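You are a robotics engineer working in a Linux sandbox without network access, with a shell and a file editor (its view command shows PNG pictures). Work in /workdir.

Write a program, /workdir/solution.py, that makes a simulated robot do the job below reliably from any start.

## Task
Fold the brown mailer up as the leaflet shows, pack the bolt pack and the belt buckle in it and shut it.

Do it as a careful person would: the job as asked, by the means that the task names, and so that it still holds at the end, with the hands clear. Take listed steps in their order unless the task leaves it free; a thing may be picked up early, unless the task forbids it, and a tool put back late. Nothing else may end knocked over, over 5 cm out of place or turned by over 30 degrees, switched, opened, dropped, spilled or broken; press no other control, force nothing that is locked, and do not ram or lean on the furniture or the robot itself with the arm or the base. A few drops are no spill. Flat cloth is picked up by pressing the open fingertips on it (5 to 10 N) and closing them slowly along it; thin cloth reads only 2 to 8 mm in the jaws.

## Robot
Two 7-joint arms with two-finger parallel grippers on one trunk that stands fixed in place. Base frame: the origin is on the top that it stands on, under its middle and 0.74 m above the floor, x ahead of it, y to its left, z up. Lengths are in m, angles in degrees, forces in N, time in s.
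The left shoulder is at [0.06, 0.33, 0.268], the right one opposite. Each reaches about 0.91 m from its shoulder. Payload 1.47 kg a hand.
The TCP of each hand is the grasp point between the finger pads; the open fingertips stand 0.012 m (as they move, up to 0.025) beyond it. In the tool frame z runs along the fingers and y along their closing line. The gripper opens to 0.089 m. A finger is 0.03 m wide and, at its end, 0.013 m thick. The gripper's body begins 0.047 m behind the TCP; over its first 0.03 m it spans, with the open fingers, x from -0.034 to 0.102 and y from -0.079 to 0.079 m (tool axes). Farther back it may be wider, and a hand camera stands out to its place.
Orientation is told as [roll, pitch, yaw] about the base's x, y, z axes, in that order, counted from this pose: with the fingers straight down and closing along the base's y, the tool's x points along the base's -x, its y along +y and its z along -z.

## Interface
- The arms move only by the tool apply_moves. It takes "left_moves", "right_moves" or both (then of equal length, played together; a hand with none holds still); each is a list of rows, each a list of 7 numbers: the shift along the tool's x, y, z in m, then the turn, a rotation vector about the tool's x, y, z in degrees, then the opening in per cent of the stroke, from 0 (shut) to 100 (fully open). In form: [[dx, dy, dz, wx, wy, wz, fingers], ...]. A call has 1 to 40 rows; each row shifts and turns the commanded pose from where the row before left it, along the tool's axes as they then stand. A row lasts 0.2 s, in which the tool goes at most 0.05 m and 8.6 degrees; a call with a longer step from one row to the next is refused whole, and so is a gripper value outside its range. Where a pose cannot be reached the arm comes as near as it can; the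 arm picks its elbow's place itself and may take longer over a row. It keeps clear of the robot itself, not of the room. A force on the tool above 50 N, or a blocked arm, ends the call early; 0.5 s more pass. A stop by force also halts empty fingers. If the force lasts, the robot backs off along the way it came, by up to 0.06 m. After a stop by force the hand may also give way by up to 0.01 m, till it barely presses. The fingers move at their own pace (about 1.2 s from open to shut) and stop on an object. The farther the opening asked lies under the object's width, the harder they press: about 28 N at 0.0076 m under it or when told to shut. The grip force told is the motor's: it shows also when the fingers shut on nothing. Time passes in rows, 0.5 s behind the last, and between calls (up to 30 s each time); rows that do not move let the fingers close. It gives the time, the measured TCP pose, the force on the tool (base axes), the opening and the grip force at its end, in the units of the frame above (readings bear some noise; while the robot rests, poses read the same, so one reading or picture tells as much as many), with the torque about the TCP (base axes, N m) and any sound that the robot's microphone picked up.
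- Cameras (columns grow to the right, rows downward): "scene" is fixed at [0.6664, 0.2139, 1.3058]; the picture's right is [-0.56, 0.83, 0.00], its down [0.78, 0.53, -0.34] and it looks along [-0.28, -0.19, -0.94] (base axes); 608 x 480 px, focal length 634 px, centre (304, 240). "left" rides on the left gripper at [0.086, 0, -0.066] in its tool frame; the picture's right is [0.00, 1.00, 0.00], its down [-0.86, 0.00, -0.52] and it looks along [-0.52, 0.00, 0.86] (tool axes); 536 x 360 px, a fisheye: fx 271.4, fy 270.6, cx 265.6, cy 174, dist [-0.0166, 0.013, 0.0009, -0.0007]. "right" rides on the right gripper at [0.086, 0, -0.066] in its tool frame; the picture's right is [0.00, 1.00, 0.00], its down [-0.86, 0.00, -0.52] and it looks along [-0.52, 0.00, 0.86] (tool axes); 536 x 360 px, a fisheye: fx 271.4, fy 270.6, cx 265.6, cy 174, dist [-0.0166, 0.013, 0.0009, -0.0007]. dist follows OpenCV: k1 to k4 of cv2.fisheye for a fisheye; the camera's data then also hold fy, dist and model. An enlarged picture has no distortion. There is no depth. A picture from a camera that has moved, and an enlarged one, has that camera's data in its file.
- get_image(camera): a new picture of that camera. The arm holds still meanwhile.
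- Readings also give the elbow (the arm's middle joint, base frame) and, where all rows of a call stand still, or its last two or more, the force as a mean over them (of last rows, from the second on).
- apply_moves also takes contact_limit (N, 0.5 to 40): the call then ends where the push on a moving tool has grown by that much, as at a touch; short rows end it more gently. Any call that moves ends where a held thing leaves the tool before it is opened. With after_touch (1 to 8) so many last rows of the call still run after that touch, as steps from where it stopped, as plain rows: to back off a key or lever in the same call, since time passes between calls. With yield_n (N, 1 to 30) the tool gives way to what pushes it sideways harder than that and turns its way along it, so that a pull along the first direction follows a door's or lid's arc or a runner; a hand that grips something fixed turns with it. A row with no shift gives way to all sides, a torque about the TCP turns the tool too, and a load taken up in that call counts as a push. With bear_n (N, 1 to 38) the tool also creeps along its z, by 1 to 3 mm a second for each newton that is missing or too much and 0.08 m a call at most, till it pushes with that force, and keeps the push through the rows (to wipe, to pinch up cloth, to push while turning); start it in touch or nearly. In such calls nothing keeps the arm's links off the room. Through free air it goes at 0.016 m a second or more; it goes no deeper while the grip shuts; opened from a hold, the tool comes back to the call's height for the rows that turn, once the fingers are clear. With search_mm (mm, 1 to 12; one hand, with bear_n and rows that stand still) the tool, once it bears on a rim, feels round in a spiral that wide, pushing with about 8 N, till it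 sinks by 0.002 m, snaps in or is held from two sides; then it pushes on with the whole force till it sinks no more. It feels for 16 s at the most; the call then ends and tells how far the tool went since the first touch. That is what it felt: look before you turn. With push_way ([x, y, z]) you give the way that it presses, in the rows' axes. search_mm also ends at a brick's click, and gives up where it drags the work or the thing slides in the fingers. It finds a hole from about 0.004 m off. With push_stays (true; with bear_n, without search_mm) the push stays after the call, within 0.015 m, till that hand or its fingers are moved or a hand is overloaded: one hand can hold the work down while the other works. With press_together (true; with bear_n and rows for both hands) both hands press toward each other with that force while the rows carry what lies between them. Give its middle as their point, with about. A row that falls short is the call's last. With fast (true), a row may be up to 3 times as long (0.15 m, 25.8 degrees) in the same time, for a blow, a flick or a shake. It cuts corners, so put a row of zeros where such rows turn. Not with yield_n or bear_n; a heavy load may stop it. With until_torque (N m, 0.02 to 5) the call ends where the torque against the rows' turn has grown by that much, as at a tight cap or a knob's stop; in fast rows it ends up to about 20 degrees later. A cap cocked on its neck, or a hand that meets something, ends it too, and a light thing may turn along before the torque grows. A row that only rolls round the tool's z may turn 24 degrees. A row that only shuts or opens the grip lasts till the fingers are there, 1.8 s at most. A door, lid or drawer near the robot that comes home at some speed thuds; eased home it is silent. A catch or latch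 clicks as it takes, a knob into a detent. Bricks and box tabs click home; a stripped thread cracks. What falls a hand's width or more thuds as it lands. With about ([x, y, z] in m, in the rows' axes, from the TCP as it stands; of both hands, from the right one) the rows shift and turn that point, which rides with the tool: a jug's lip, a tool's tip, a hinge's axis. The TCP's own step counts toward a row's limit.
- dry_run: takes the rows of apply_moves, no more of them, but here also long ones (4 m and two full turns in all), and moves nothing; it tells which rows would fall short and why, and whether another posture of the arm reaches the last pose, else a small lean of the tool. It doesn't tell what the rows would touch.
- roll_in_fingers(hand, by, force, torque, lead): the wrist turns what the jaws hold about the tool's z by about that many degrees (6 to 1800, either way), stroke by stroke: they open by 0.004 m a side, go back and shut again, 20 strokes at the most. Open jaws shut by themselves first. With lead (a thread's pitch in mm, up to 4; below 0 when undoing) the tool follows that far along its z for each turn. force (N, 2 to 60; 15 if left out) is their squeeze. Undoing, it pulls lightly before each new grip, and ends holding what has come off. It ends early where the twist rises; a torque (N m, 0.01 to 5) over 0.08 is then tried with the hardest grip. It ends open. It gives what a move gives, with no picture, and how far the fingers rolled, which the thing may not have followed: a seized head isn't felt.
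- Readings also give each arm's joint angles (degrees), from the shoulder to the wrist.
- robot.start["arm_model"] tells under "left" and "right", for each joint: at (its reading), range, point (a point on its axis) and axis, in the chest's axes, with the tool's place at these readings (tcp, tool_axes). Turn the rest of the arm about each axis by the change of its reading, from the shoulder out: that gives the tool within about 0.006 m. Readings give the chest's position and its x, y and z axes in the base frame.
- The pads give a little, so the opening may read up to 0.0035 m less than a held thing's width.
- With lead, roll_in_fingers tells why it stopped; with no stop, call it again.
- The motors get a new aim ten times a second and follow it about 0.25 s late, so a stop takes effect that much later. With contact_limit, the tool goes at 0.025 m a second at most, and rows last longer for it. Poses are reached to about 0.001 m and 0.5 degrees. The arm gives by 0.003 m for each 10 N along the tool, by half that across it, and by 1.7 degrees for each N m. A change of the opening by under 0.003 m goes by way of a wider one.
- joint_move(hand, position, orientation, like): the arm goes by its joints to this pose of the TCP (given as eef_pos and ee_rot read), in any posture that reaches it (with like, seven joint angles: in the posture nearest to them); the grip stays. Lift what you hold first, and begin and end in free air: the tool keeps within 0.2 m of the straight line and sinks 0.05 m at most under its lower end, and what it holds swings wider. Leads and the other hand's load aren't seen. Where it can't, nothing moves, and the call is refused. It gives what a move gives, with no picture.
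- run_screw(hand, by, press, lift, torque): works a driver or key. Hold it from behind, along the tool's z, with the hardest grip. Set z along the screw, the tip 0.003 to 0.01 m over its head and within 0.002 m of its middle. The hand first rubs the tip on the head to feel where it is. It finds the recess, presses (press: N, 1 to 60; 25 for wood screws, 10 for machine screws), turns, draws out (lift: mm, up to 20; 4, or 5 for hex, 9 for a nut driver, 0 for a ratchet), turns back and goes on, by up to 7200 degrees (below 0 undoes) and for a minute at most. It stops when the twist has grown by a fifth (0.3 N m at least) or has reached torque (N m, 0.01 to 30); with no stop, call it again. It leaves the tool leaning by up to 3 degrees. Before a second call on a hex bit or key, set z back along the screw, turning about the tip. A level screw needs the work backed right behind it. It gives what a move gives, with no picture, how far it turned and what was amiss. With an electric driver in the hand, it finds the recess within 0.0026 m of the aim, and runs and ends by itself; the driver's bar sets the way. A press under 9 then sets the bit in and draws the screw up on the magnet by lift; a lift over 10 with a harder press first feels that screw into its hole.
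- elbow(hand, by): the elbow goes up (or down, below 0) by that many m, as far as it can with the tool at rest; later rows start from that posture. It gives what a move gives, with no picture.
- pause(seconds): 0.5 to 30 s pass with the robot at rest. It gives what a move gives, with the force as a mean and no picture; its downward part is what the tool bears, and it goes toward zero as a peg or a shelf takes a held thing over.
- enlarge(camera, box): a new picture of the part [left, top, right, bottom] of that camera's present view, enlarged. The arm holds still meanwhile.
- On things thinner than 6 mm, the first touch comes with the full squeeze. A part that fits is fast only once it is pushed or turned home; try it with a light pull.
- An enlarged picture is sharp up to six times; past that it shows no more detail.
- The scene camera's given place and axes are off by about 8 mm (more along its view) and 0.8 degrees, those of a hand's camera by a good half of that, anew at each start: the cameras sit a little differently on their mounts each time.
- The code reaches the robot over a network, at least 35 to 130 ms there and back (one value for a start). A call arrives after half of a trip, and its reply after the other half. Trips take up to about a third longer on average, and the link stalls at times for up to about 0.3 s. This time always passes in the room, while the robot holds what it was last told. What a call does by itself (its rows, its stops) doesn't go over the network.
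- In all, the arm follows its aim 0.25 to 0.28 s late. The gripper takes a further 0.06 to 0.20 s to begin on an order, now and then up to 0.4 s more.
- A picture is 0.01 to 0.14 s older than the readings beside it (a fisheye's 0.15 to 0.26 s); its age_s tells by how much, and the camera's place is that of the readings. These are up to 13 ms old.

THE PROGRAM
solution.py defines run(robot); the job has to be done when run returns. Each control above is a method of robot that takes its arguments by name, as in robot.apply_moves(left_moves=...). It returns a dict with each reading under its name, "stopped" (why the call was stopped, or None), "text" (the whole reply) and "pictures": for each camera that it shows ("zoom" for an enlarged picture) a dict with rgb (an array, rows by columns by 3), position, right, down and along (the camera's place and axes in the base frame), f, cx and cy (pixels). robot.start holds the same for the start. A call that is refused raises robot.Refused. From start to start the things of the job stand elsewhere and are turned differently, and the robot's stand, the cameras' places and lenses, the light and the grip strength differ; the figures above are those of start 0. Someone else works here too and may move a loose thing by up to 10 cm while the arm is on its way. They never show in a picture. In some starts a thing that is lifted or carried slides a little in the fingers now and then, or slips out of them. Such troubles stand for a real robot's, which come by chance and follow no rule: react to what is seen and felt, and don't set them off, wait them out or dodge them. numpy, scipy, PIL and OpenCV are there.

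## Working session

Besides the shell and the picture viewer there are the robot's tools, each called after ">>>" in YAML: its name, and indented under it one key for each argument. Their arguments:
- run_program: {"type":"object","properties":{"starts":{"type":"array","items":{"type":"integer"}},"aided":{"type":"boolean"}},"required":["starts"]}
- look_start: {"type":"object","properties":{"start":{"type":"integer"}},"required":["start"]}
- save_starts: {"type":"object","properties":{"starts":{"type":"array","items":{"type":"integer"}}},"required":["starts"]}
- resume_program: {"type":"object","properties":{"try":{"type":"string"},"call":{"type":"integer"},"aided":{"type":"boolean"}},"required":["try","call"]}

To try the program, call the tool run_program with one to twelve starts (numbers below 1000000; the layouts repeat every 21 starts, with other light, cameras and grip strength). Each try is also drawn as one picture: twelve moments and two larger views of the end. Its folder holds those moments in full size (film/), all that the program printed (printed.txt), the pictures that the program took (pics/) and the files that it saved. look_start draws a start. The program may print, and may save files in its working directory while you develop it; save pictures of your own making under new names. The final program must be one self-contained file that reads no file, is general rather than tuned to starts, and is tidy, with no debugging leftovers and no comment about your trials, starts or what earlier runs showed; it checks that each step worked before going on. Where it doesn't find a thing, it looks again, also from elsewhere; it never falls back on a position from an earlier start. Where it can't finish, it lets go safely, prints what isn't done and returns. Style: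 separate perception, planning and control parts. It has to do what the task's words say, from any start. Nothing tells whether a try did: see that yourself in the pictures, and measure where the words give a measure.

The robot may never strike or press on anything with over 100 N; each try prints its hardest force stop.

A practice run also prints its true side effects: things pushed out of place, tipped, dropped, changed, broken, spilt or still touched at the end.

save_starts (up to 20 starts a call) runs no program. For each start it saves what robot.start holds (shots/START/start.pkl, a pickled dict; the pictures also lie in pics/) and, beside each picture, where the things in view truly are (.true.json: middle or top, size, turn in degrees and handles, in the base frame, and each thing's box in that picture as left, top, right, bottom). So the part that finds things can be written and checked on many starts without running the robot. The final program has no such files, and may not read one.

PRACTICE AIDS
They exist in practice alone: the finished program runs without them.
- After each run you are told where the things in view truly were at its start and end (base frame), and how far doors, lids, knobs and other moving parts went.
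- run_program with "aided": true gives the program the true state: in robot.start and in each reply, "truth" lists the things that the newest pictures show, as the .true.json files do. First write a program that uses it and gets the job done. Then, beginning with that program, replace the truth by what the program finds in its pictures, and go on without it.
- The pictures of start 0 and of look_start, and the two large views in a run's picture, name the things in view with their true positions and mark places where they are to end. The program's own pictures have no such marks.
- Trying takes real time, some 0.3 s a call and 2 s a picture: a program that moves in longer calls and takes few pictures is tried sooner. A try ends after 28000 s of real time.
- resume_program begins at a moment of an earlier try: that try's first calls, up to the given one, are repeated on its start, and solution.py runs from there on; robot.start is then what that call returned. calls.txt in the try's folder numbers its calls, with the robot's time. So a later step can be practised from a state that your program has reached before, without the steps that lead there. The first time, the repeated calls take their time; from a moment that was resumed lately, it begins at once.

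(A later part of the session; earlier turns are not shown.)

>>> run_program:
  starts: [0,1,3,5,9,12,14,17]
  aided: true

```text
start 0: the program ran to its end; ended at 853 s after 374 calls; force stops 0; side effects: none; picture: runs/048_start0/film.png
truly, at the start (base frame, m): brown mailer middle [0.248, 0.014, 0.002], turned 83.0 degrees; bolt pack middle [0.282, -0.283, 0.009], turned -139.0 degrees; brown mailer inside top [0.244, 0.014, 0.003], turned 83.0 degrees; belt buckle middle [0.248, 0.325, 0.011], turned 23.0 degrees; brown mailer left front ear middle [0.32, -0.111, 0.002], turned to -0.0 degrees (shut 90.0, open 0.0); brown mailer front wall middle [0.335, 0.003, 0.002], turned to 0.0 degrees (shut 90.0, open 0.0); brown mailer right front ear middle [0.347, 0.118, 0.002], turned to -0.0 degrees (shut 90.0, open 0.0); brown mailer right inner wall middle [0.27, 0.207, 0.002], turned to 0.0 degrees (shut 90.0, open 0.0); brown mailer left wall top middle [0.229, -0.145, 0.002], turned to 0.0 degrees (shut 90.0, open 0.0); brown mailer left outer wall middle [0.233, -0.11, 0.002], turned to -0.0 degrees (shut 90.0, open 0.0); brown mailer left inner wall middle [0.225, -0.179, 0.002], turned to 0.0 degrees (shut 90.0, open 0.0); brown mailer right wall top middle [0.266, 0.172, 0.002], turned to 0.0 degrees (shut 90.0, open 0.0); brown mailer right outer wall middle [0.262, 0.138, 0.002], turned to -0.0 degrees (shut 90.0, open 0.0); brown mailer right back ear middle [0.175, 0.138, 0.002], turned to 0.0 degrees (shut 90.0, open 0.0); brown mailer left back ear middle [0.148, -0.09, 0.002], turned to 0.0 degrees (shut 90.0, open 0.0); brown mailer back wall middle [0.16, 0.024, 0.002], turned to -0.0 degrees (shut 90.0, open 0.0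)
truly, at the end (base frame, m): brown mailer middle [0.287, -0.052, 0.002], turned -60.0 degrees; bolt pack middle [0.305, -0.071, 0.012], turned -151.0 degrees; brown mailer inside top [0.29, -0.05, 0.003], turned -60.0 degrees; belt buckle middle [0.276, -0.021, 0.014], turned -150.0 degrees; brown mailer right wall top middle [0.332, -0.13, 0.064], turned to 91.0 degrees (shut 90.0, open 0.0); brown mailer right outer wall middle [0.333, -0.133, 0.033], turned to 89.5 degrees (shut 90.0, open 0.0); brown mailer right lid wing middle [0.328, -0.117, 0.044], turned to 103.3 degrees (shut 90.0, open 0.0); brown mailer right inner wall middle [0.33, -0.127, 0.033], turned to 88.3 degrees (shut 90.0, open 0.0); brown mailer right front ear middle [0.303, -0.147, 0.033], turned to 89.5 degrees (shut 90.0, open 0.0); brown mailer lid middle [0.291, -0.05, 0.066], turned to 91.1 degrees (shut 90.0, open 0.0); memory key middle [0.28, -0.469, 0.014], turned 82.0 degrees; brown mailer back wall middle [0.337, -0.023, 0.033], turned to 86.8 degrees (shut 90.0, open 0.0); brown mailer tuck flap middle [0.242, -0.078, 0.04], turned to 87.5 degrees (shut 90.0, open 0.0); brown mailer front wall middle [0.236, -0.081, 0.033], turned to 87.1 degrees (shut 90.0, open 0.0); brown mailer left back ear middle [0.27, 0.043, 0.033], turned to 89.5 degrees (shut 90.0, open 0.0); brown mailer left wall top middle [0.242, 0.026, 0.064], turned to 92.0 degrees (shut 90.0, open 0.0)
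truly, parts that move: brown mailer left front ear turns from 90 (shut) to 0 (open) degrees: -0 at the start, -0 to 148.5 on the way, 89.5 at the end; brown mailer front wall turns from 90 (shut) to 0 (open) degrees: 0 at the start, -2.7 to 129.5 on the way, 87.1 at the end; brown mailer right front ear turns from 90 (shut) to 0 (open) degrees: -0 at the start, -0 to 152.2 on the way, 89.5 at the end; brown mailer right inner wall turns from 90 (shut) to 0 (open) degrees: 0 at the start, 0 to 109.7 on the way, 88.3 at the end; brown mailer left wall top turns from 90 (shut) to 0 (open) degrees: 0 at the start, 0 to 99 on the way, 92 at the end; brown mailer left outer wall turns from 90 (shut) to 0 (open) degrees: -0 at the start, -1.2 to 90.4 on the way, 89.5 at the end; brown mailer left inner wall turns from 90 (shut) to 0 (open) degrees: 0 at the start, 0 to 109.1 on the way, 87.3 at the end; brown mailer right wall top turns from 90 (shut) to 0 (open) degrees: 0 at the start, 0 to 99.4 on the way, 91 at the end
The mailer is folded, packed and shut.

start 1: the program ran to its end; ended at 590 s after 264 calls; force stops 0; side effects: none; picture: runs/048_start1/film.png
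truly, at the start (base frame, m): brown mailer middle [0.176, -0.11, 0.002], turned 68.0 degrees; bolt pack middle [0.2, -0.4, 0.009], turned -128.0 degrees; brown mailer inside top [0.172, -0.108, 0.003], turned 68.0 degrees; belt buckle middle [0.044, 0.187, 0.011], turned 123.0 degrees; push rivet middle [0.01, -0.677, 0.017], turned -90.0 degrees; heater key middle [0.085, -0.685, 0.014], turned 78.0 degrees; push rivet middle [0.01, -0.633, 0.017], turned -90.0 degrees; switch slider middle [0.155, -0.685, 0.017], turned 90.0 degrees; fan key middle [0.085, -0.627, 0.014], turned 74.0 degrees; rivet block middle [0.01, -0.655, 0.009], turned 90.0 degrees; brown mailer right front ear middle [0.299, -0.035, 0.002], turned to -0.0 degrees (shut 90.0, open 0.0); switch slider middle [0.155, -0.627, 0.017], turned 96.0 degrees; memory key middle [0.23, -0.685, 0.014], turned 90.0 degrees; relay middle [0.085, -0.57, 0.008], turned 90.0 degrees; circuit board middle [0.0, -0.9, 0.021], turned 90.0 degrees; brown mailer right wall top middle [0.235, 0.039, 0.002], turned to 0.0 degrees (shut 90.0, open 0.0)
truly, at the end (base frame, m): brown mailer middle [0.273, -0.06, 0.002], turned -62.0 degrees; bolt pack middle [0.2, -0.4, 0.009], turned -128.0 degrees; brown mailer inside top [0.276, -0.058, 0.003], turned -62.0 degrees; belt buckle middle [0.044, 0.187, 0.011], turned 123.0 degrees; brown mailer right front ear middle [0.274, -0.161, 0.039], turned to 89.9 degrees (shut 90.0, open 0.0); brown mailer right inner wall middle [0.343, -0.192, 0.062], turned to 30.4 degrees (shut 90.0, open 0.0); brown mailer right lid wing middle [0.384, -0.12, 0.119], turned to -0.2 degrees (shut 90.0, open 0.0); brown mailer right back ear middle [0.346, -0.123, 0.034], turned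 to 88.2 degrees (shut 90.0, open 0.0); brown mailer right outer wall middle [0.331, -0.168, 0.014], turned to 22.2 degrees (shut 90.0, open 0.0); brown mailer right wall top middle [0.345, -0.195, 0.029], turned to 45.9 degrees (shut 90.0, open 0.0); brown mailer lid middle [0.334, -0.027, 0.119], turned to -0.3 degrees (shut 90.0, open 0.0); brown mailer front wall middle [0.211, -0.093, 0.03], turned to 65.5 degrees (shut 90.0, open 0.0); brown mailer back wall middle [0.326, -0.032, 0.033], turned to 83.6 degrees (shut 90.0, open 0.0); brown mailer tuck flap middle [0.343, -0.022, 0.201], turned to -0.0 degrees (shut 90.0, open 0.0); brown mailer left lid wing middle [0.285, 0.066, 0.119], turned to 0.2 degrees (shut 90.0, open 0.0); brown mailer left front ear middle [0.158, 0.009, 0.029], turned to 0.0 degrees (shut 90.0, open 0.0)
truly, parts that move: brown mailer right front ear turns from 90 (shut) to 0 (open) degrees: -0 at the start, -0 to 153.3 on the way, 89.9 at the end; brown mailer right wall top turns from 90 (shut) to 0 (open) degrees: 0 at the start, 0 to 99.3 on the way, 45.9 at the end; brown mailer right outer wall turns from 90 (shut) to 0 (open) degrees: -0 at the start, -0 to 90.5 on the way, 22.2 at the end; brown mailer front wall turns from 90 (shut) to 0 (open) degrees: 0 at the start, -0.9 to 130.1 on the way, 65.5 at the end; brown mailer right inner wall turns from 90 (shut) to 0 (open) degrees: 0 at the start, 0 to 62.7 on the way, 30.4 at the end; brown mailer right back ear turns from 90 (shut) to 0 (open) degrees: 0 at the start, -27.8 to 149.2 on the way, 88.2 at the end; brown mailer left front ear turns from 90 (shut) to 0 (open) degrees: -0 at the start, -0 to -0 on the way, 0 at the end; brown mailer left outer wall turns from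 90 (shut) to 0 (open) degrees: -0 at the start, -0.2 to 1.4 on the way, 0.1 at the end
Trouble in locking the first side wall: the tabs of the side wall have not clicked
Trouble in locking the first side wall: the tabs of the side wall have not clicked
Trouble in locking the first side wall: the tabs of the side wall have not clicked
Not done: locking the first side wall, laying the lid back, turning the mailer round, folding the second ears, locking the second side wall, folding the tuck flap, folding the first wing, turning the mailer back, packing the bolt pack, packing the belt buckle, folding the second wing, shutting the lid.

start 3: the program ran to its end; ended at 1002 s after 399 calls; force stops 0; side effects: none; picture: runs/048_start3/film.png
truly, at the start (base frame, m): brown mailer middle [0.167, -0.101, 0.002], turned 119.0 degrees; bolt pack middle [0.244, -0.44, 0.009], turned -138.0 degrees; brown mailer inside top [0.163, -0.103, 0.003], turned 119.0 degrees; belt buckle middle [0.114, 0.23, 0.011], turned 22.0 degrees; push rivet middle [0.01, -0.677, 0.017], turned -90.0 degrees; heater key middle [0.085, -0.685, 0.014], turned 78.0 degrees; push rivet middle [0.01, -0.633, 0.017], turned -90.0 degrees; switch slider middle [0.155, -0.685, 0.017], turned 90.0 degrees; fan key middle [0.085, -0.627, 0.014], turned 74.0 degrees; rivet block middle [0.01, -0.655, 0.009], turned 90.0 degrees; switch slider middle [0.155, -0.627, 0.017], turned 96.0 degrees; memory key middle [0.23, -0.685, 0.014], turned 90.0 degrees; relay middle [0.085, -0.57, 0.008], turned 90.0 degrees; circuit board middle [0.0, -0.9, 0.021], turned 90.0 degrees; switch slider middle [0.155, -0.569, 0.017], turned 102.0 degrees; memory key middle [0.23, -0.627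, 0.014], turned 86.0 degrees
truly, at the end (base frame, m): brown mailer middle [0.26, -0.073, 0.002], turned -60.0 degrees; bolt pack middle [0.281, -0.093, 0.012], turned -151.0 degrees; brown mailer inside top [0.264, -0.071, 0.003], turned -60.0 degrees; belt buckle middle [0.114, 0.23, 0.011], turned 22.0 degrees; brown mailer right lid wing middle [0.398, -0.115, 0.107], turned to -0.1 degrees (shut 90.0, open 0.0); brown mailer left back ear middle [0.245, 0.023, 0.034], turned to 89.5 degrees (shut 90.0, open 0.0); brown mailer left outer wall middle [0.213, 0.008, 0.033], turned to 89.6 degrees (shut 90.0, open 0.0); brown mailer left wall top middle [0.215, 0.005, 0.065], turned to 85.6 degrees (shut 90.0, open 0.0); brown mailer left lid wing middle [0.291, 0.034, 0.121], turned to 103.0 degrees (shut 90.0, open 0.0); brown mailer left inner wall middle [0.217, 0.002, 0.034], turned to 93.7 degrees (shut 90.0, open 0.0); brown mailer right wall top middle [0.306, -0.151, 0.065], turned to 81.5 degrees (shut 90.0, open 0.0); brown mailer tuck flap middle [0.365, -0.012, 0.176], turned to 61.0 degrees (shut 90.0, open 0.0); brown mailer right back ear middle [0.336, -0.133, 0.034], turned to 89.5 degrees (shut 90.0, open 0.0); brown mailer right outer wall middle [0.307, -0.154, 0.033], turned to 89.6 degrees (shut 90.0, open 0.0); brown mailer right inner wall middle [0.304, -0.147, 0.035], turned to 97.8 degrees (shut 90.0, open 0.0); brown mailer right front ear middle [0.278, -0.166, 0.032], turned to 89.5 degrees (shut 90.0, open 0.0)
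truly, parts that move: brown mailer left front ear turns from 90 (shut) to 0 (open) degrees: -0 at the start, -0 to 148.8 on the way, 89.5 at the end; brown mailer front wall turns from 90 (shut) to 0 (open) degrees: 0 at the start, -2.9 to 129.5 on the way, 90 at the end; brown mailer left inner wall turns from 90 (shut) to 0 (open) degrees: 0 at the start, 0 to 109.3 on the way, 93.7 at the end; brown mailer left wall top turns from 90 (shut) to 0 (open) degrees: 0 at the start, 0 to 98.5 on the way, 85.6 at the end; brown mailer left outer wall turns from 90 (shut) to 0 (open) degrees: -0 at the start, -1.2 to 90.4 on the way, 89.6 at the end; brown mailer right front ear turns from 90 (shut) to 0 (open) degrees: -0 at the start, -0 to 155.1 on the way, 89.5 at the end; brown mailer right outer wall turns from 90 (shut) to 0 (open) degrees: -0 at the start, -0 to 90.6 on the way, 89.6 at the end; brown mailer right wall top turns from 90 (shut) to 0 (open) degrees: 0 at the start, 0 to 85.9 on the way, 81.5 at the end
Trouble in packing the belt buckle: the left arm did not get through: it fell short
Trouble in packing the belt buckle: the left arm did not get through: it fell short
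Trouble in packing the belt buckle: the left arm did not get through: it fell short
Not done: packing the belt buckle, folding the second wing, shutting the lid.

start 5: the program ran to its end; ended at 877 s after 400 calls; force stops 0; side effects: none; picture: runs/048_start5/film.png
truly, at the start (base frame, m): brown mailer middle [0.247, -0.052, 0.002], turned 83.0 degrees; bolt pack middle [0.245, -0.397, 0.009], turned 102.0 degrees; brown mailer inside top [0.243, -0.051, 0.003], turned 83.0 degrees; belt buckle middle [0.228, 0.222, 0.011], turned -164.0 degrees; brown mailer right front ear middle [0.347, 0.052, 0.002], turned to -0.0 degrees (shut 90.0, open 0.0); heater key middle [0.135, -0.685, 0.014], turned 78.0 degrees; switch slider middle [0.205, -0.685, 0.017], turned 90.0 degrees; push rivet middle [0.06, -0.677, 0.017], turned -90.0 degrees; fan key middle [0.135, -0.627, 0.014], turned 74.0 degrees; switch slider middle [0.205, -0.627, 0.017], turned 96.0 degrees; brown mailer front wall middle [0.334, -0.062, 0.002], turned to 0.0 degrees (shut 90.0, open 0.0); push rivet middle [0.06, -0.633, 0.017], turned -90.0 degrees; rivet block middle [0.06, -0.655, 0.009], turned 90.0 degrees; memory key middle [0.28, -0.685, 0.014], turned 90.0 degrees; memory key middle [0.28, -0.627, 0.014], turned 86.0 degrees; brown mailer right outer wall middle [0.262, 0.072, 0.002], turned to -0.0 degrees (shut 90.0, open 0.0)
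truly, at the end (base frame, m): brown mailer middle [0.289, -0.066, 0.002], turned -63.0 degrees; bolt pack middle [0.309, -0.088, 0.012], turned -154.0 degrees; brown mailer inside top [0.292, -0.064, 0.003], turned -63.0 degrees; belt buckle middle [0.28, -0.036, 0.014], turned -151.0 degrees; brown mailer right wall top middle [0.33, -0.146, 0.064], turned to 91.0 degrees (shut 90.0, open 0.0); brown mailer right back ear middle [0.36, -0.131, 0.033], turned to 89.5 degrees (shut 90.0, open 0.0); brown mailer right outer wall middle [0.332, -0.149, 0.033], turned to 89.5 degrees (shut 90.0, open 0.0); brown mailer right lid wing middle [0.328, -0.132, 0.046], turned to 103.3 degrees (shut 90.0, open 0.0); brown mailer right inner wall middle [0.329, -0.143, 0.033], turned to 88.3 degrees (shut 90.0, open 0.0); brown mailer right front ear middle [0.301, -0.162, 0.033], turned to 89.5 degrees (shut 90.0, open 0.0); brown mailer lid middle [0.294, -0.064, 0.068], turned to 89.8 degrees (shut 90.0, open 0.0); brown mailer back wall middle [0.341, -0.039, 0.033], turned to 86.3 degrees (shut 90.0, open 0.0); brown mailer tuck flap middle [0.243, -0.09, 0.044], turned to 88.2 degrees (shut 90.0, open 0.0); brown mailer front wall middle [0.237, -0.093, 0.033], turned to 86.5 degrees (shut 90.0, open 0.0); brown mailer left back ear middle [0.277, 0.029, 0.033], turned to 89.5 degrees (shut 90.0, open 0.0); brown mailer left wall top middle [0.247, 0.014, 0.064], turned to 91.9 degrees (shut 90.0, open 0.0)
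truly, parts that move: brown mailer right front ear turns from 90 (shut) to 0 (open) degrees: -0 at the start, -0 to 155.8 on the way, 89.5 at the end; brown mailer front wall turns from 90 (shut) to 0 (open) degrees: 0 at the start, -2.8 to 129.9 on the way, 86.5 at the end; brown mailer right outer wall turns from 90 (shut) to 0 (open) degrees: -0 at the start, -0 to 90.5 on the way, 89.5 at the end; brown mailer right wall top turns from 90 (shut) to 0 (open) degrees: 0 at the start, 0 to 99.1 on the way, 91 at the end; brown mailer right inner wall turns from 90 (shut) to 0 (open) degrees: 0 at the start, 0 to 109.4 on the way, 88.3 at the end; brown mailer left front ear turns from 90 (shut) to 0 (open) degrees: -0 at the start, -0 to 148.3 on the way, 89.5 at the end; brown mailer right back ear turns from 90 (shut) to 0 (open) degrees: 0 at the start, -25.9 to 149.1 on the way, 89.5 at the end; brown mailer back wall turns from 90 (shut) to 0 (open) degrees: -0 at the start, -0.7 to 147 on the way, 86.3 at the end
Trouble in packing the belt buckle: the right hand has met something in its way
The mailer is folded, packed and shut.

start 9: the program ran to its end; ended at 964 s after 428 calls; force stops 0; side effects: none; picture: runs/048_start9/film.png
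truly, at the start (base frame, m): brown mailer middle [0.216, 0.113, 0.002], turned 118.0 degrees; bolt pack middle [0.195, -0.317, 0.009], turned 159.0 degrees; brown mailer inside top [0.212, 0.111, 0.003], turned 118.0 degrees; belt buckle middle [0.274, 0.394, 0.011], turned 89.0 degrees; brown mailer left front ear middle [0.346, 0.051, 0.002], turned to -0.0 degrees (shut 90.0, open 0.0); brown mailer left inner wall middle [0.306, -0.059, 0.002], turned to 0.0 degrees (shut 90.0, open 0.0); brown mailer left wall top middle [0.29, -0.029, 0.002], turned to 0.0 degrees (shut 90.0, open 0.0); brown mailer left outer wall middle [0.274, 0.002, 0.002], turned to -0.0 degrees (shut 90.0, open 0.0); brown mailer front wall middle [0.294, 0.153, 0.002], turned to 0.0 degrees (shut 90.0, open 0.0); brown mailer right front ear middle [0.24, 0.255, 0.002], turned to -0.0 degrees (shut 90.0, open 0.0); brown mailer left back ear middle [0.192, -0.029, 0.002], turned to 0.0 degrees (shut 90.0, open 0.0)
truly, at the end (base frame, m): brown mailer middle [0.293, -0.063, 0.002], turned -62.0 degrees; belt buckle middle [0.284, -0.035, 0.014], turned -152.0 degrees; brown mailer right wall top middle [0.335, -0.143, 0.064], turned to 91.4 degrees (shut 90.0, open 0.0); brown mailer right outer wall middle [0.337, -0.146, 0.033], turned to 89.5 degrees (shut 90.0, open 0.0); brown mailer right lid wing middle [0.333, -0.129, 0.044], turned to 103.3 degrees (shut 90.0, open 0.0); brown mailer right inner wall middle [0.333, -0.14, 0.033], turned to 88.0 degrees (shut 90.0, open 0.0); brown mailer lid middle [0.298, -0.061, 0.067], turned to 91.4 degrees (shut 90.0, open 0.0); memory key middle [0.28, -0.419, 0.014], turned 82.0 degrees; brown mailer back wall middle [0.345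, -0.036, 0.033], turned to 86.1 degrees (shut 90.0, open 0.0); brown mailer tuck flap middle [0.248, -0.087, 0.041], turned to 87.1 degrees (shut 90.0, open 0.0); memory key middle [0.28, -0.477, 0.014], turned 86.0 degrees; brown mailer front wall middle [0.242, -0.09, 0.033], turned to 87.1 degrees (shut 90.0, open 0.0); brown mailer left back ear middle [0.281, 0.032, 0.033], turned to 89.5 degrees (shut 90.0, open 0.0); switch slider middle [0.205, -0.419, 0.017], turned 102.0 degrees; brown mailer left wall top middle [0.251, 0.017, 0.064], turned to 91.6 degrees (shut 90.0, open 0.0); memory key middle [0.28, -0.535, 0.014], turned 90.0 degrees
truly, parts that move: brown mailer left front ear turns from 90 (shut) to 0 (open) degrees: -0 at the start, -0 to 153.5 on the way, 89.5 at the end; brown mailer left inner wall turns from 90 (shut) to 0 (open) degrees: 0 at the start, 0 to 110.3 on the way, 87.7 at the end; brown mailer left wall top turns from 90 (shut) to 0 (open) degrees: 0 at the start, 0 to 99.3 on the way, 91.6 at the end; brown mailer left outer wall turns from 90 (shut) to 0 (open) degrees: -0 at the start, -1.3 to 90.5 on the way, 89.5 at the end; brown mailer front wall turns from 90 (shut) to 0 (open) degrees: 0 at the start, -1.6 to 129.3 on the way, 87.1 at the end; brown mailer right front ear turns from 90 (shut) to 0 (open) degrees: -0 at the start, -0 to 152.9 on the way, 89.5 at the end; brown mailer left back ear turns from 90 (shut) to 0 (open) degrees: 0 at the start, -12.8 to 146.2 on the way, 89.5 at the end; brown mailer left lid wing turns from 90 (shut) to 0 (open) degrees: 0 at the start, -3.7 to 172 on the way, 102.8 at the end
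Trouble in locking the second side wall: the tabs of the side wall have not clicked
Trouble in packing the belt buckle: the belt buckle is no longer where it was
The mailer is folded, packed and shut.

start 12: the program ran to its end; ended at 758 s after 335 calls; force stops 0; side effects: none; picture: runs/048_start12/film.png
truly, at the start (base frame, m): brown mailer middle [0.198, 0.073, 0.002], turned 95.0 degrees; bolt pack middle [0.123, -0.202, 0.009], turned 47.0 degrees; brown mailer inside top [0.194, 0.072, 0.003], turned 95.0 degrees; belt buckle middle [0.222, 0.397, 0.011], turned 142.0 degrees; brown mailer front wall middle [0.286, 0.08, 0.002], turned to 0.0 degrees (shut 90.0, open 0.0); brown mailer left front ear middle [0.294, -0.035, 0.002], turned to -0.0 degrees (shut 90.0, open 0.0); brown mailer right front ear middle [0.275, 0.194, 0.002], turned to -0.0 degrees (shut 90.0, open 0.0); brown mailer left outer wall middle [0.209, -0.052, 0.002], turned to -0.0 degrees (shut 90.0, open 0.0); brown mailer left wall top middle [0.212, -0.087, 0.002], turned to 0.0 degrees (shut 90.0, open 0.0); brown mailer left inner wall middle [0.214, -0.121, 0.002], turned to 0.0 degrees (shut 90.0, open 0.0); brown mailer right outer wall middle [0.188, 0.197, 0.002], turned to -0.0 degrees (shut 90.0, open 0.0); brown mailer left back ear middle [0.121, -0.049, 0.002], turned to 0.0 degrees (shut 90.0, open 0.0); brown mailer back wall middle [0.11, 0.065, 0.002], turned to -0.0 degrees (shut 90.0, open 0.0); brown mailer right wall top middle [0.185, 0.232, 0.002], turned to 0.0 degrees (shut 90.0, open 0.0)
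truly, at the end (base frame, m): brown mailer middle [0.276, -0.088, 0.002], turned 148.0 degrees; bolt pack middle [0.123, -0.202, 0.009], turned 47.0 degrees; brown mailer inside top [0.273, -0.092, 0.003], turned 148.0 degrees; belt buckle middle [0.222, 0.397, 0.011], turned 142.0 degrees; brown mailer left inner wall middle [0.401, -0.166, 0.07], turned to 12.7 degrees (shut 90.0, open 0.0); brown mailer left front ear middle [0.37, -0.109, 0.032], turned to 87.8 degrees (shut 90.0, open 0.0); brown mailer left back ear middle [0.337, -0.164, 0.032], turned to 86.0 degrees (shut 90.0, open 0.0); brown mailer left lid wing middle [0.318, -0.219, 0.11], turned to -1.1 degrees (shut 90.0, open 0.0); brown mailer left wall top middle [0.402, -0.167, 0.035], turned to 52.2 degrees (shut 90.0, open 0.0); brown mailer left outer wall middle [0.378, -0.152, 0.017], turned to 28.9 degrees (shut 90.0, open 0.0); brown mailer front wall middle [0.306, -0.04, 0.033], turned to 88.6 degrees (shut 90.0, open 0.0); brown mailer lid middle [0.229, -0.163, 0.11], turned to -32.8 degrees (shut 90.0, open 0.0); brown mailer back wall middle [0.245, -0.137, 0.033], turned to 89.1 degrees (shut 90.0, open 0.0); brown mailer tuck flap middle [0.205, -0.202, 0.179], turned to -0.0 degrees (shut 90.0, open 0.0); brown mailer right wall top middle [0.199, -0.04, 0.064], turned to 91.3 degrees (shut 90.0, open 0.0); brown mailer right inner wall middle [0.202, -0.043, 0.033], turned to 88.1 degrees (shut 90.0, open 0.0)
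truly, parts that move: brown mailer front wall turns from 90 (shut) to 0 (open) degrees: 0 at the start, -3 to 129.8 on the way, 88.6 at the end; brown mailer left front ear turns from 90 (shut) to 0 (open) degrees: -0 at the start, -0 to 147.8 on the way, 87.8 at the end; brown mailer right front ear turns from 90 (shut) to 0 (open) degrees: -0 at the start, -0 to 156.6 on the way, 89.5 at the end; brown mailer left outer wall turns from 90 (shut) to 0 (open) degrees: -0 at the start, -0.4 to 90.4 on the way, 28.9 at the end; brown mailer left wall top turns from 90 (shut) to 0 (open) degrees: 0 at the start, 0 to 109.9 on the way, 52.2 at the end; brown mailer left inner wall turns from 90 (shut) to 0 (open) degrees: 0 at the start, -4.1 to 62.1 on the way, 12.7 at the end; brown mailer right outer wall turns from 90 (shut) to 0 (open) degrees: -0 at the start, -0 to 90.5 on the way, 89.6 at the end; brown mailer left back ear turns from 90 (shut) to 0 (open) degrees: 0 at the start, -12.8 to 150 on the way, 86 at the end
Trouble in locking the second side wall: the tabs of the side wall have not clicked
Trouble in locking the second side wall: the tabs of the side wall have not clicked
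Trouble in locking the second side wall: the tabs of the side wall have not clicked
Not done: locking the second side wall, folding the tuck flap, folding the first wing, turning the mailer back, packing the bolt pack, packing the belt buckle, folding the second wing, shutting the lid.

start 14: the program ran to its end; ended at 709 s after 327 calls; force stops 0; side effects: none; picture: runs/048_start14/film.png
truly, at the start (base frame, m): brown mailer middle [0.216, 0.062, 0.002], turned 71.0 degrees; bolt pack middle [0.129, -0.211, 0.009], turned -74.0 degrees; brown mailer inside top [0.213, 0.063, 0.003], turned 71.0 degrees; belt buckle middle [0.263, 0.376, 0.011], turned 87.0 degrees; brown mailer front wall middle [0.299, 0.033, 0.002], turned to 0.0 degrees (shut 90.0, open 0.0); brown mailer left front ear middle [0.261, -0.075, 0.002], turned to -0.0 degrees (shut 90.0, open 0.0); brown mailer right front ear middle [0.336, 0.142, 0.002], turned to -0.0 degrees (shut 90.0, open 0.0); brown mailer left outer wall middle [0.175, -0.056, 0.002], turned to -0.0 degrees (shut 90.0, open 0.0); brown mailer left wall top middle [0.164, -0.089, 0.002], turned to 0.0 degrees (shut 90.0, open 0.0); brown mailer left inner wall middle [0.153, -0.122, 0.002], turned to 0.0 degrees (shut 90.0, open 0.0); brown mailer right outer wall middle [0.257, 0.18, 0.002], turned to -0.0 degrees (shut 90.0, open 0.0); brown mailer right inner wall middle [0.28, 0.245, 0.002], turned to 0.0 degrees (shut 90.0, open 0.0); brown mailer right wall top middle [0.269, 0.213, 0.002], turned to 0.0 degrees (shut 90.0, open 0.0); brown mailer back wall middle [0.133, 0.091, 0.002], turned to -0.0 degrees (shut 90.0, open 0.0); brown mailer left back ear middle [0.097, -0.018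, 0.002], turned to 0.0 degrees (shut 90.0, open 0.0); brown mailer right back ear middle [0.172, 0.199, 0.002], turned to 0.0 degrees (shut 90.0, open 0.0)
truly, at the end (base frame, m): brown mailer middle [0.292, -0.071, 0.002], turned -59.0 degrees; bolt pack middle [0.315, -0.089, 0.012], turned -151.0 degrees; brown mailer inside top [0.296, -0.069, 0.003], turned -59.0 degrees; belt buckle middle [0.263, 0.376, 0.011], turned 87.0 degrees; brown mailer right lid wing middle [0.429, -0.112, 0.108], turned to -0.0 degrees (shut 90.0, open 0.0); brown mailer right wall top middle [0.339, -0.149, 0.064], turned to 91.6 degrees (shut 90.0, open 0.0); brown mailer tuck flap middle [0.394, -0.011, 0.177], turned to 60.9 degrees (shut 90.0, open 0.0); brown mailer right outer wall middle [0.34, -0.151, 0.033], turned to 89.5 degrees (shut 90.0, open 0.0); brown mailer right back ear middle [0.368, -0.131, 0.034], turned to 89.5 degrees (shut 90.0, open 0.0); brown mailer right inner wall middle [0.337, -0.145, 0.033], turned to 87.7 degrees (shut 90.0, open 0.0); brown mailer lid middle [0.374, -0.022, 0.108], turned to -32.5 degrees (shut 90.0, open 0.0); memory key middle [0.28, -0.419, 0.014], turned 82.0 degrees; brown mailer back wall middle [0.343, -0.041, 0.033], turned to 84.9 degrees (shut 90.0, open 0.0); brown mailer front wall middle [0.244, -0.1, 0.033], turned to 89.2 degrees (shut 90.0, open 0.0); memory key middle [0.28, -0.477, 0.014], turned 86.0 degrees; brown mailer left lid wing middle [0.32, 0.035, 0.122], turned to 103.0 degrees (shut 90.0, open 0.0)
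truly, parts that move: brown mailer front wall turns from 90 (shut) to 0 (open) degrees: 0 at the start, -2.8 to 130.8 on the way, 89.2 at the end; brown mailer left front ear turns from 90 (shut) to 0 (open) degrees: -0 at the start, -0 to 151.1 on the way, 89.5 at the end; brown mailer right front ear turns from 90 (shut) to 0 (open) degrees: -0 at the start, -0 to 153.1 on the way, 89.5 at the end; brown mailer left outer wall turns from 90 (shut) to 0 (open) degrees: -0 at the start, -0.5 to 90.4 on the way, 89.5 at the end; brown mailer left wall top turns from 90 (shut) to 0 (open) degrees: 0 at the start, 0 to 98.8 on the way, 91.9 at the end; brown mailer left inner wall turns from 90 (shut) to 0 (open) degrees: 0 at the start, 0 to 109.3 on the way, 87.4 at the end; brown mailer right outer wall turns from 90 (shut) to 0 (open) degrees: -0 at the start, -0 to 90.4 on the way, 89.5 at the end; brown mailer right inner wall turns from 90 (shut) to 0 (open) degrees: 0 at the start, 0 to 109.9 on the way, 87.7 at the end
Trouble in packing the belt buckle: the belt buckle is no longer where it was
Trouble in packing the belt buckle: the belt buckle is no longer where it was
Trouble in packing the belt buckle: the belt buckle is no longer where it was
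Not done: packing the belt buckle, folding the second wing, shutting the lid.

start 17: the program ran to its end; ended at 829 s after 345 calls; force stops 0; side effects: kit buckle is still touched; picture: runs/048_start17/film.png
truly, at the start (base frame, m): brown mailer middle [0.21, 0.101, 0.002], turned 75.0 degrees; bolt pack middle [0.291, -0.259, 0.009], turned -9.0 degrees; brown mailer inside top [0.206, 0.102, 0.003], turned 75.0 degrees; belt buckle middle [0.19, 0.374, 0.011], turned -44.0 degrees; brown mailer front wall middle [0.295, 0.078, 0.002], turned to 0.0 degrees (shut 90.0, open 0.0); brown mailer left front ear middle [0.264, -0.032, 0.002], turned to -0.0 degrees (shut 90.0, open 0.0); brown mailer right front ear middle [0.323, 0.19, 0.002], turned to -0.0 degrees (shut 90.0, open 0.0); brown mailer left outer wall middle [0.178, -0.02, 0.002], turned to -0.0 degrees (shut 90.0, open 0.0); brown mailer right outer wall middle [0.242, 0.222, 0.002], turned to -0.0 degrees (shut 90.0, open 0.0); brown mailer left wall top middle [0.169, -0.053, 0.002], turned to 0.0 degrees (shut 90.0, open 0.0); brown mailer right wall top middle [0.251, 0.256, 0.002], turned to 0.0 degrees (shut 90.0, open 0.0); brown mailer left inner wall middle [0.16, -0.086, 0.002], turned to 0.0 degrees (shut 90.0, open 0.0); brown mailer right inner wall middle [0.26, 0.289, 0.002], turned to 0.0 degrees (shut 90.0, open 0.0)
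truly, at the end (base frame, m): brown mailer middle [0.29, -0.034, 0.002], turned -60.0 degrees; bolt pack middle [0.309, -0.054, 0.012], turned -150.0 degrees; brown mailer inside top [0.294, -0.032, 0.003], turned -60.0 degrees; belt buckle middle [0.208, 0.199, 0.094], turned 124.0 degrees; brown mailer left wall top middle [0.245, 0.043, 0.064], turned to 92.4 degrees (shut 90.0, open 0.0); brown mailer left lid wing middle [0.318, 0.071, 0.122], turned to 103.0 degrees (shut 90.0, open 0.0); brown mailer left back ear middle [0.275, 0.061, 0.034], turned to 89.5 degrees (shut 90.0, open 0.0); brown mailer left outer wall middle [0.243, 0.046, 0.033], turned to 89.5 degrees (shut 90.0, open 0.0); brown mailer lid middle [0.372, 0.013, 0.108], turned to -31.8 degrees (shut 90.0, open 0.0); brown mailer back wall middle [0.342, -0.005, 0.033], turned to 85.1 degrees (shut 90.0, open 0.0); brown mailer tuck flap middle [0.39, 0.024, 0.178], turned to 61.0 degrees (shut 90.0, open 0.0); brown mailer front wall middle [0.241, -0.063, 0.033], turned to 88.9 degrees (shut 90.0, open 0.0); brown mailer right inner wall middle [0.334, -0.109, 0.033], turned to 87.4 degrees (shut 90.0, open 0.0); brown mailer right back ear middle [0.365, -0.095, 0.034], turned to 89.5 degrees (shut 90.0, open 0.0); brown mailer right lid wing middle [0.425, -0.078, 0.109], turned to 0.1 degrees (shut 90.0, open 0.0); mailer leaflet middle [-0.19, 0.054, 0.133], turned 90.0 degrees
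truly, parts that move: brown mailer front wall turns from 90 (shut) to 0 (open) degrees: 0 at the start, -3 to 129.6 on the way, 88.9 at the end; brown mailer left front ear turns from 90 (shut) to 0 (open) degrees: -0 at the start, -0 to 149.1 on the way, 89.5 at the end; brown mailer right front ear turns from 90 (shut) to 0 (open) degrees: -0 at the start, -0 to 154.9 on the way, 89.5 at the end; brown mailer left outer wall turns from 90 (shut) to 0 (open) degrees: -0 at the start, -0.2 to 90.4 on the way, 89.5 at the end; brown mailer right outer wall turns from 90 (shut) to 0 (open) degrees: -0 at the start, -0 to 90.5 on the way, 89.5 at the end; brown mailer left wall top turns from 90 (shut) to 0 (open) degrees: 0 at the start, 0 to 99.3 on the way, 92.4 at the end; brown mailer right wall top turns from 90 (shut) to 0 (open) degrees: 0 at the start, 0 to 99.8 on the way, 92 at the end; brown mailer left inner wall turns from 90 (shut) to 0 (open) degrees: 0 at the start, 0 to 109.2 on the way, 86.9 at the end
Trouble in packing the belt buckle: the left arm did not get through: stopped in row 15 (left hand): the held thing left the tool; the commanded pose is now the measured one
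Trouble in packing the belt buckle: the right arm did not get through: it fell short
Trouble in packing the belt buckle: the right arm did not get through: it fell short
Trouble in letting go: the right arm did not get through: it fell short
Not done: packing the belt buckle, folding the second wing, shutting the lid.
```

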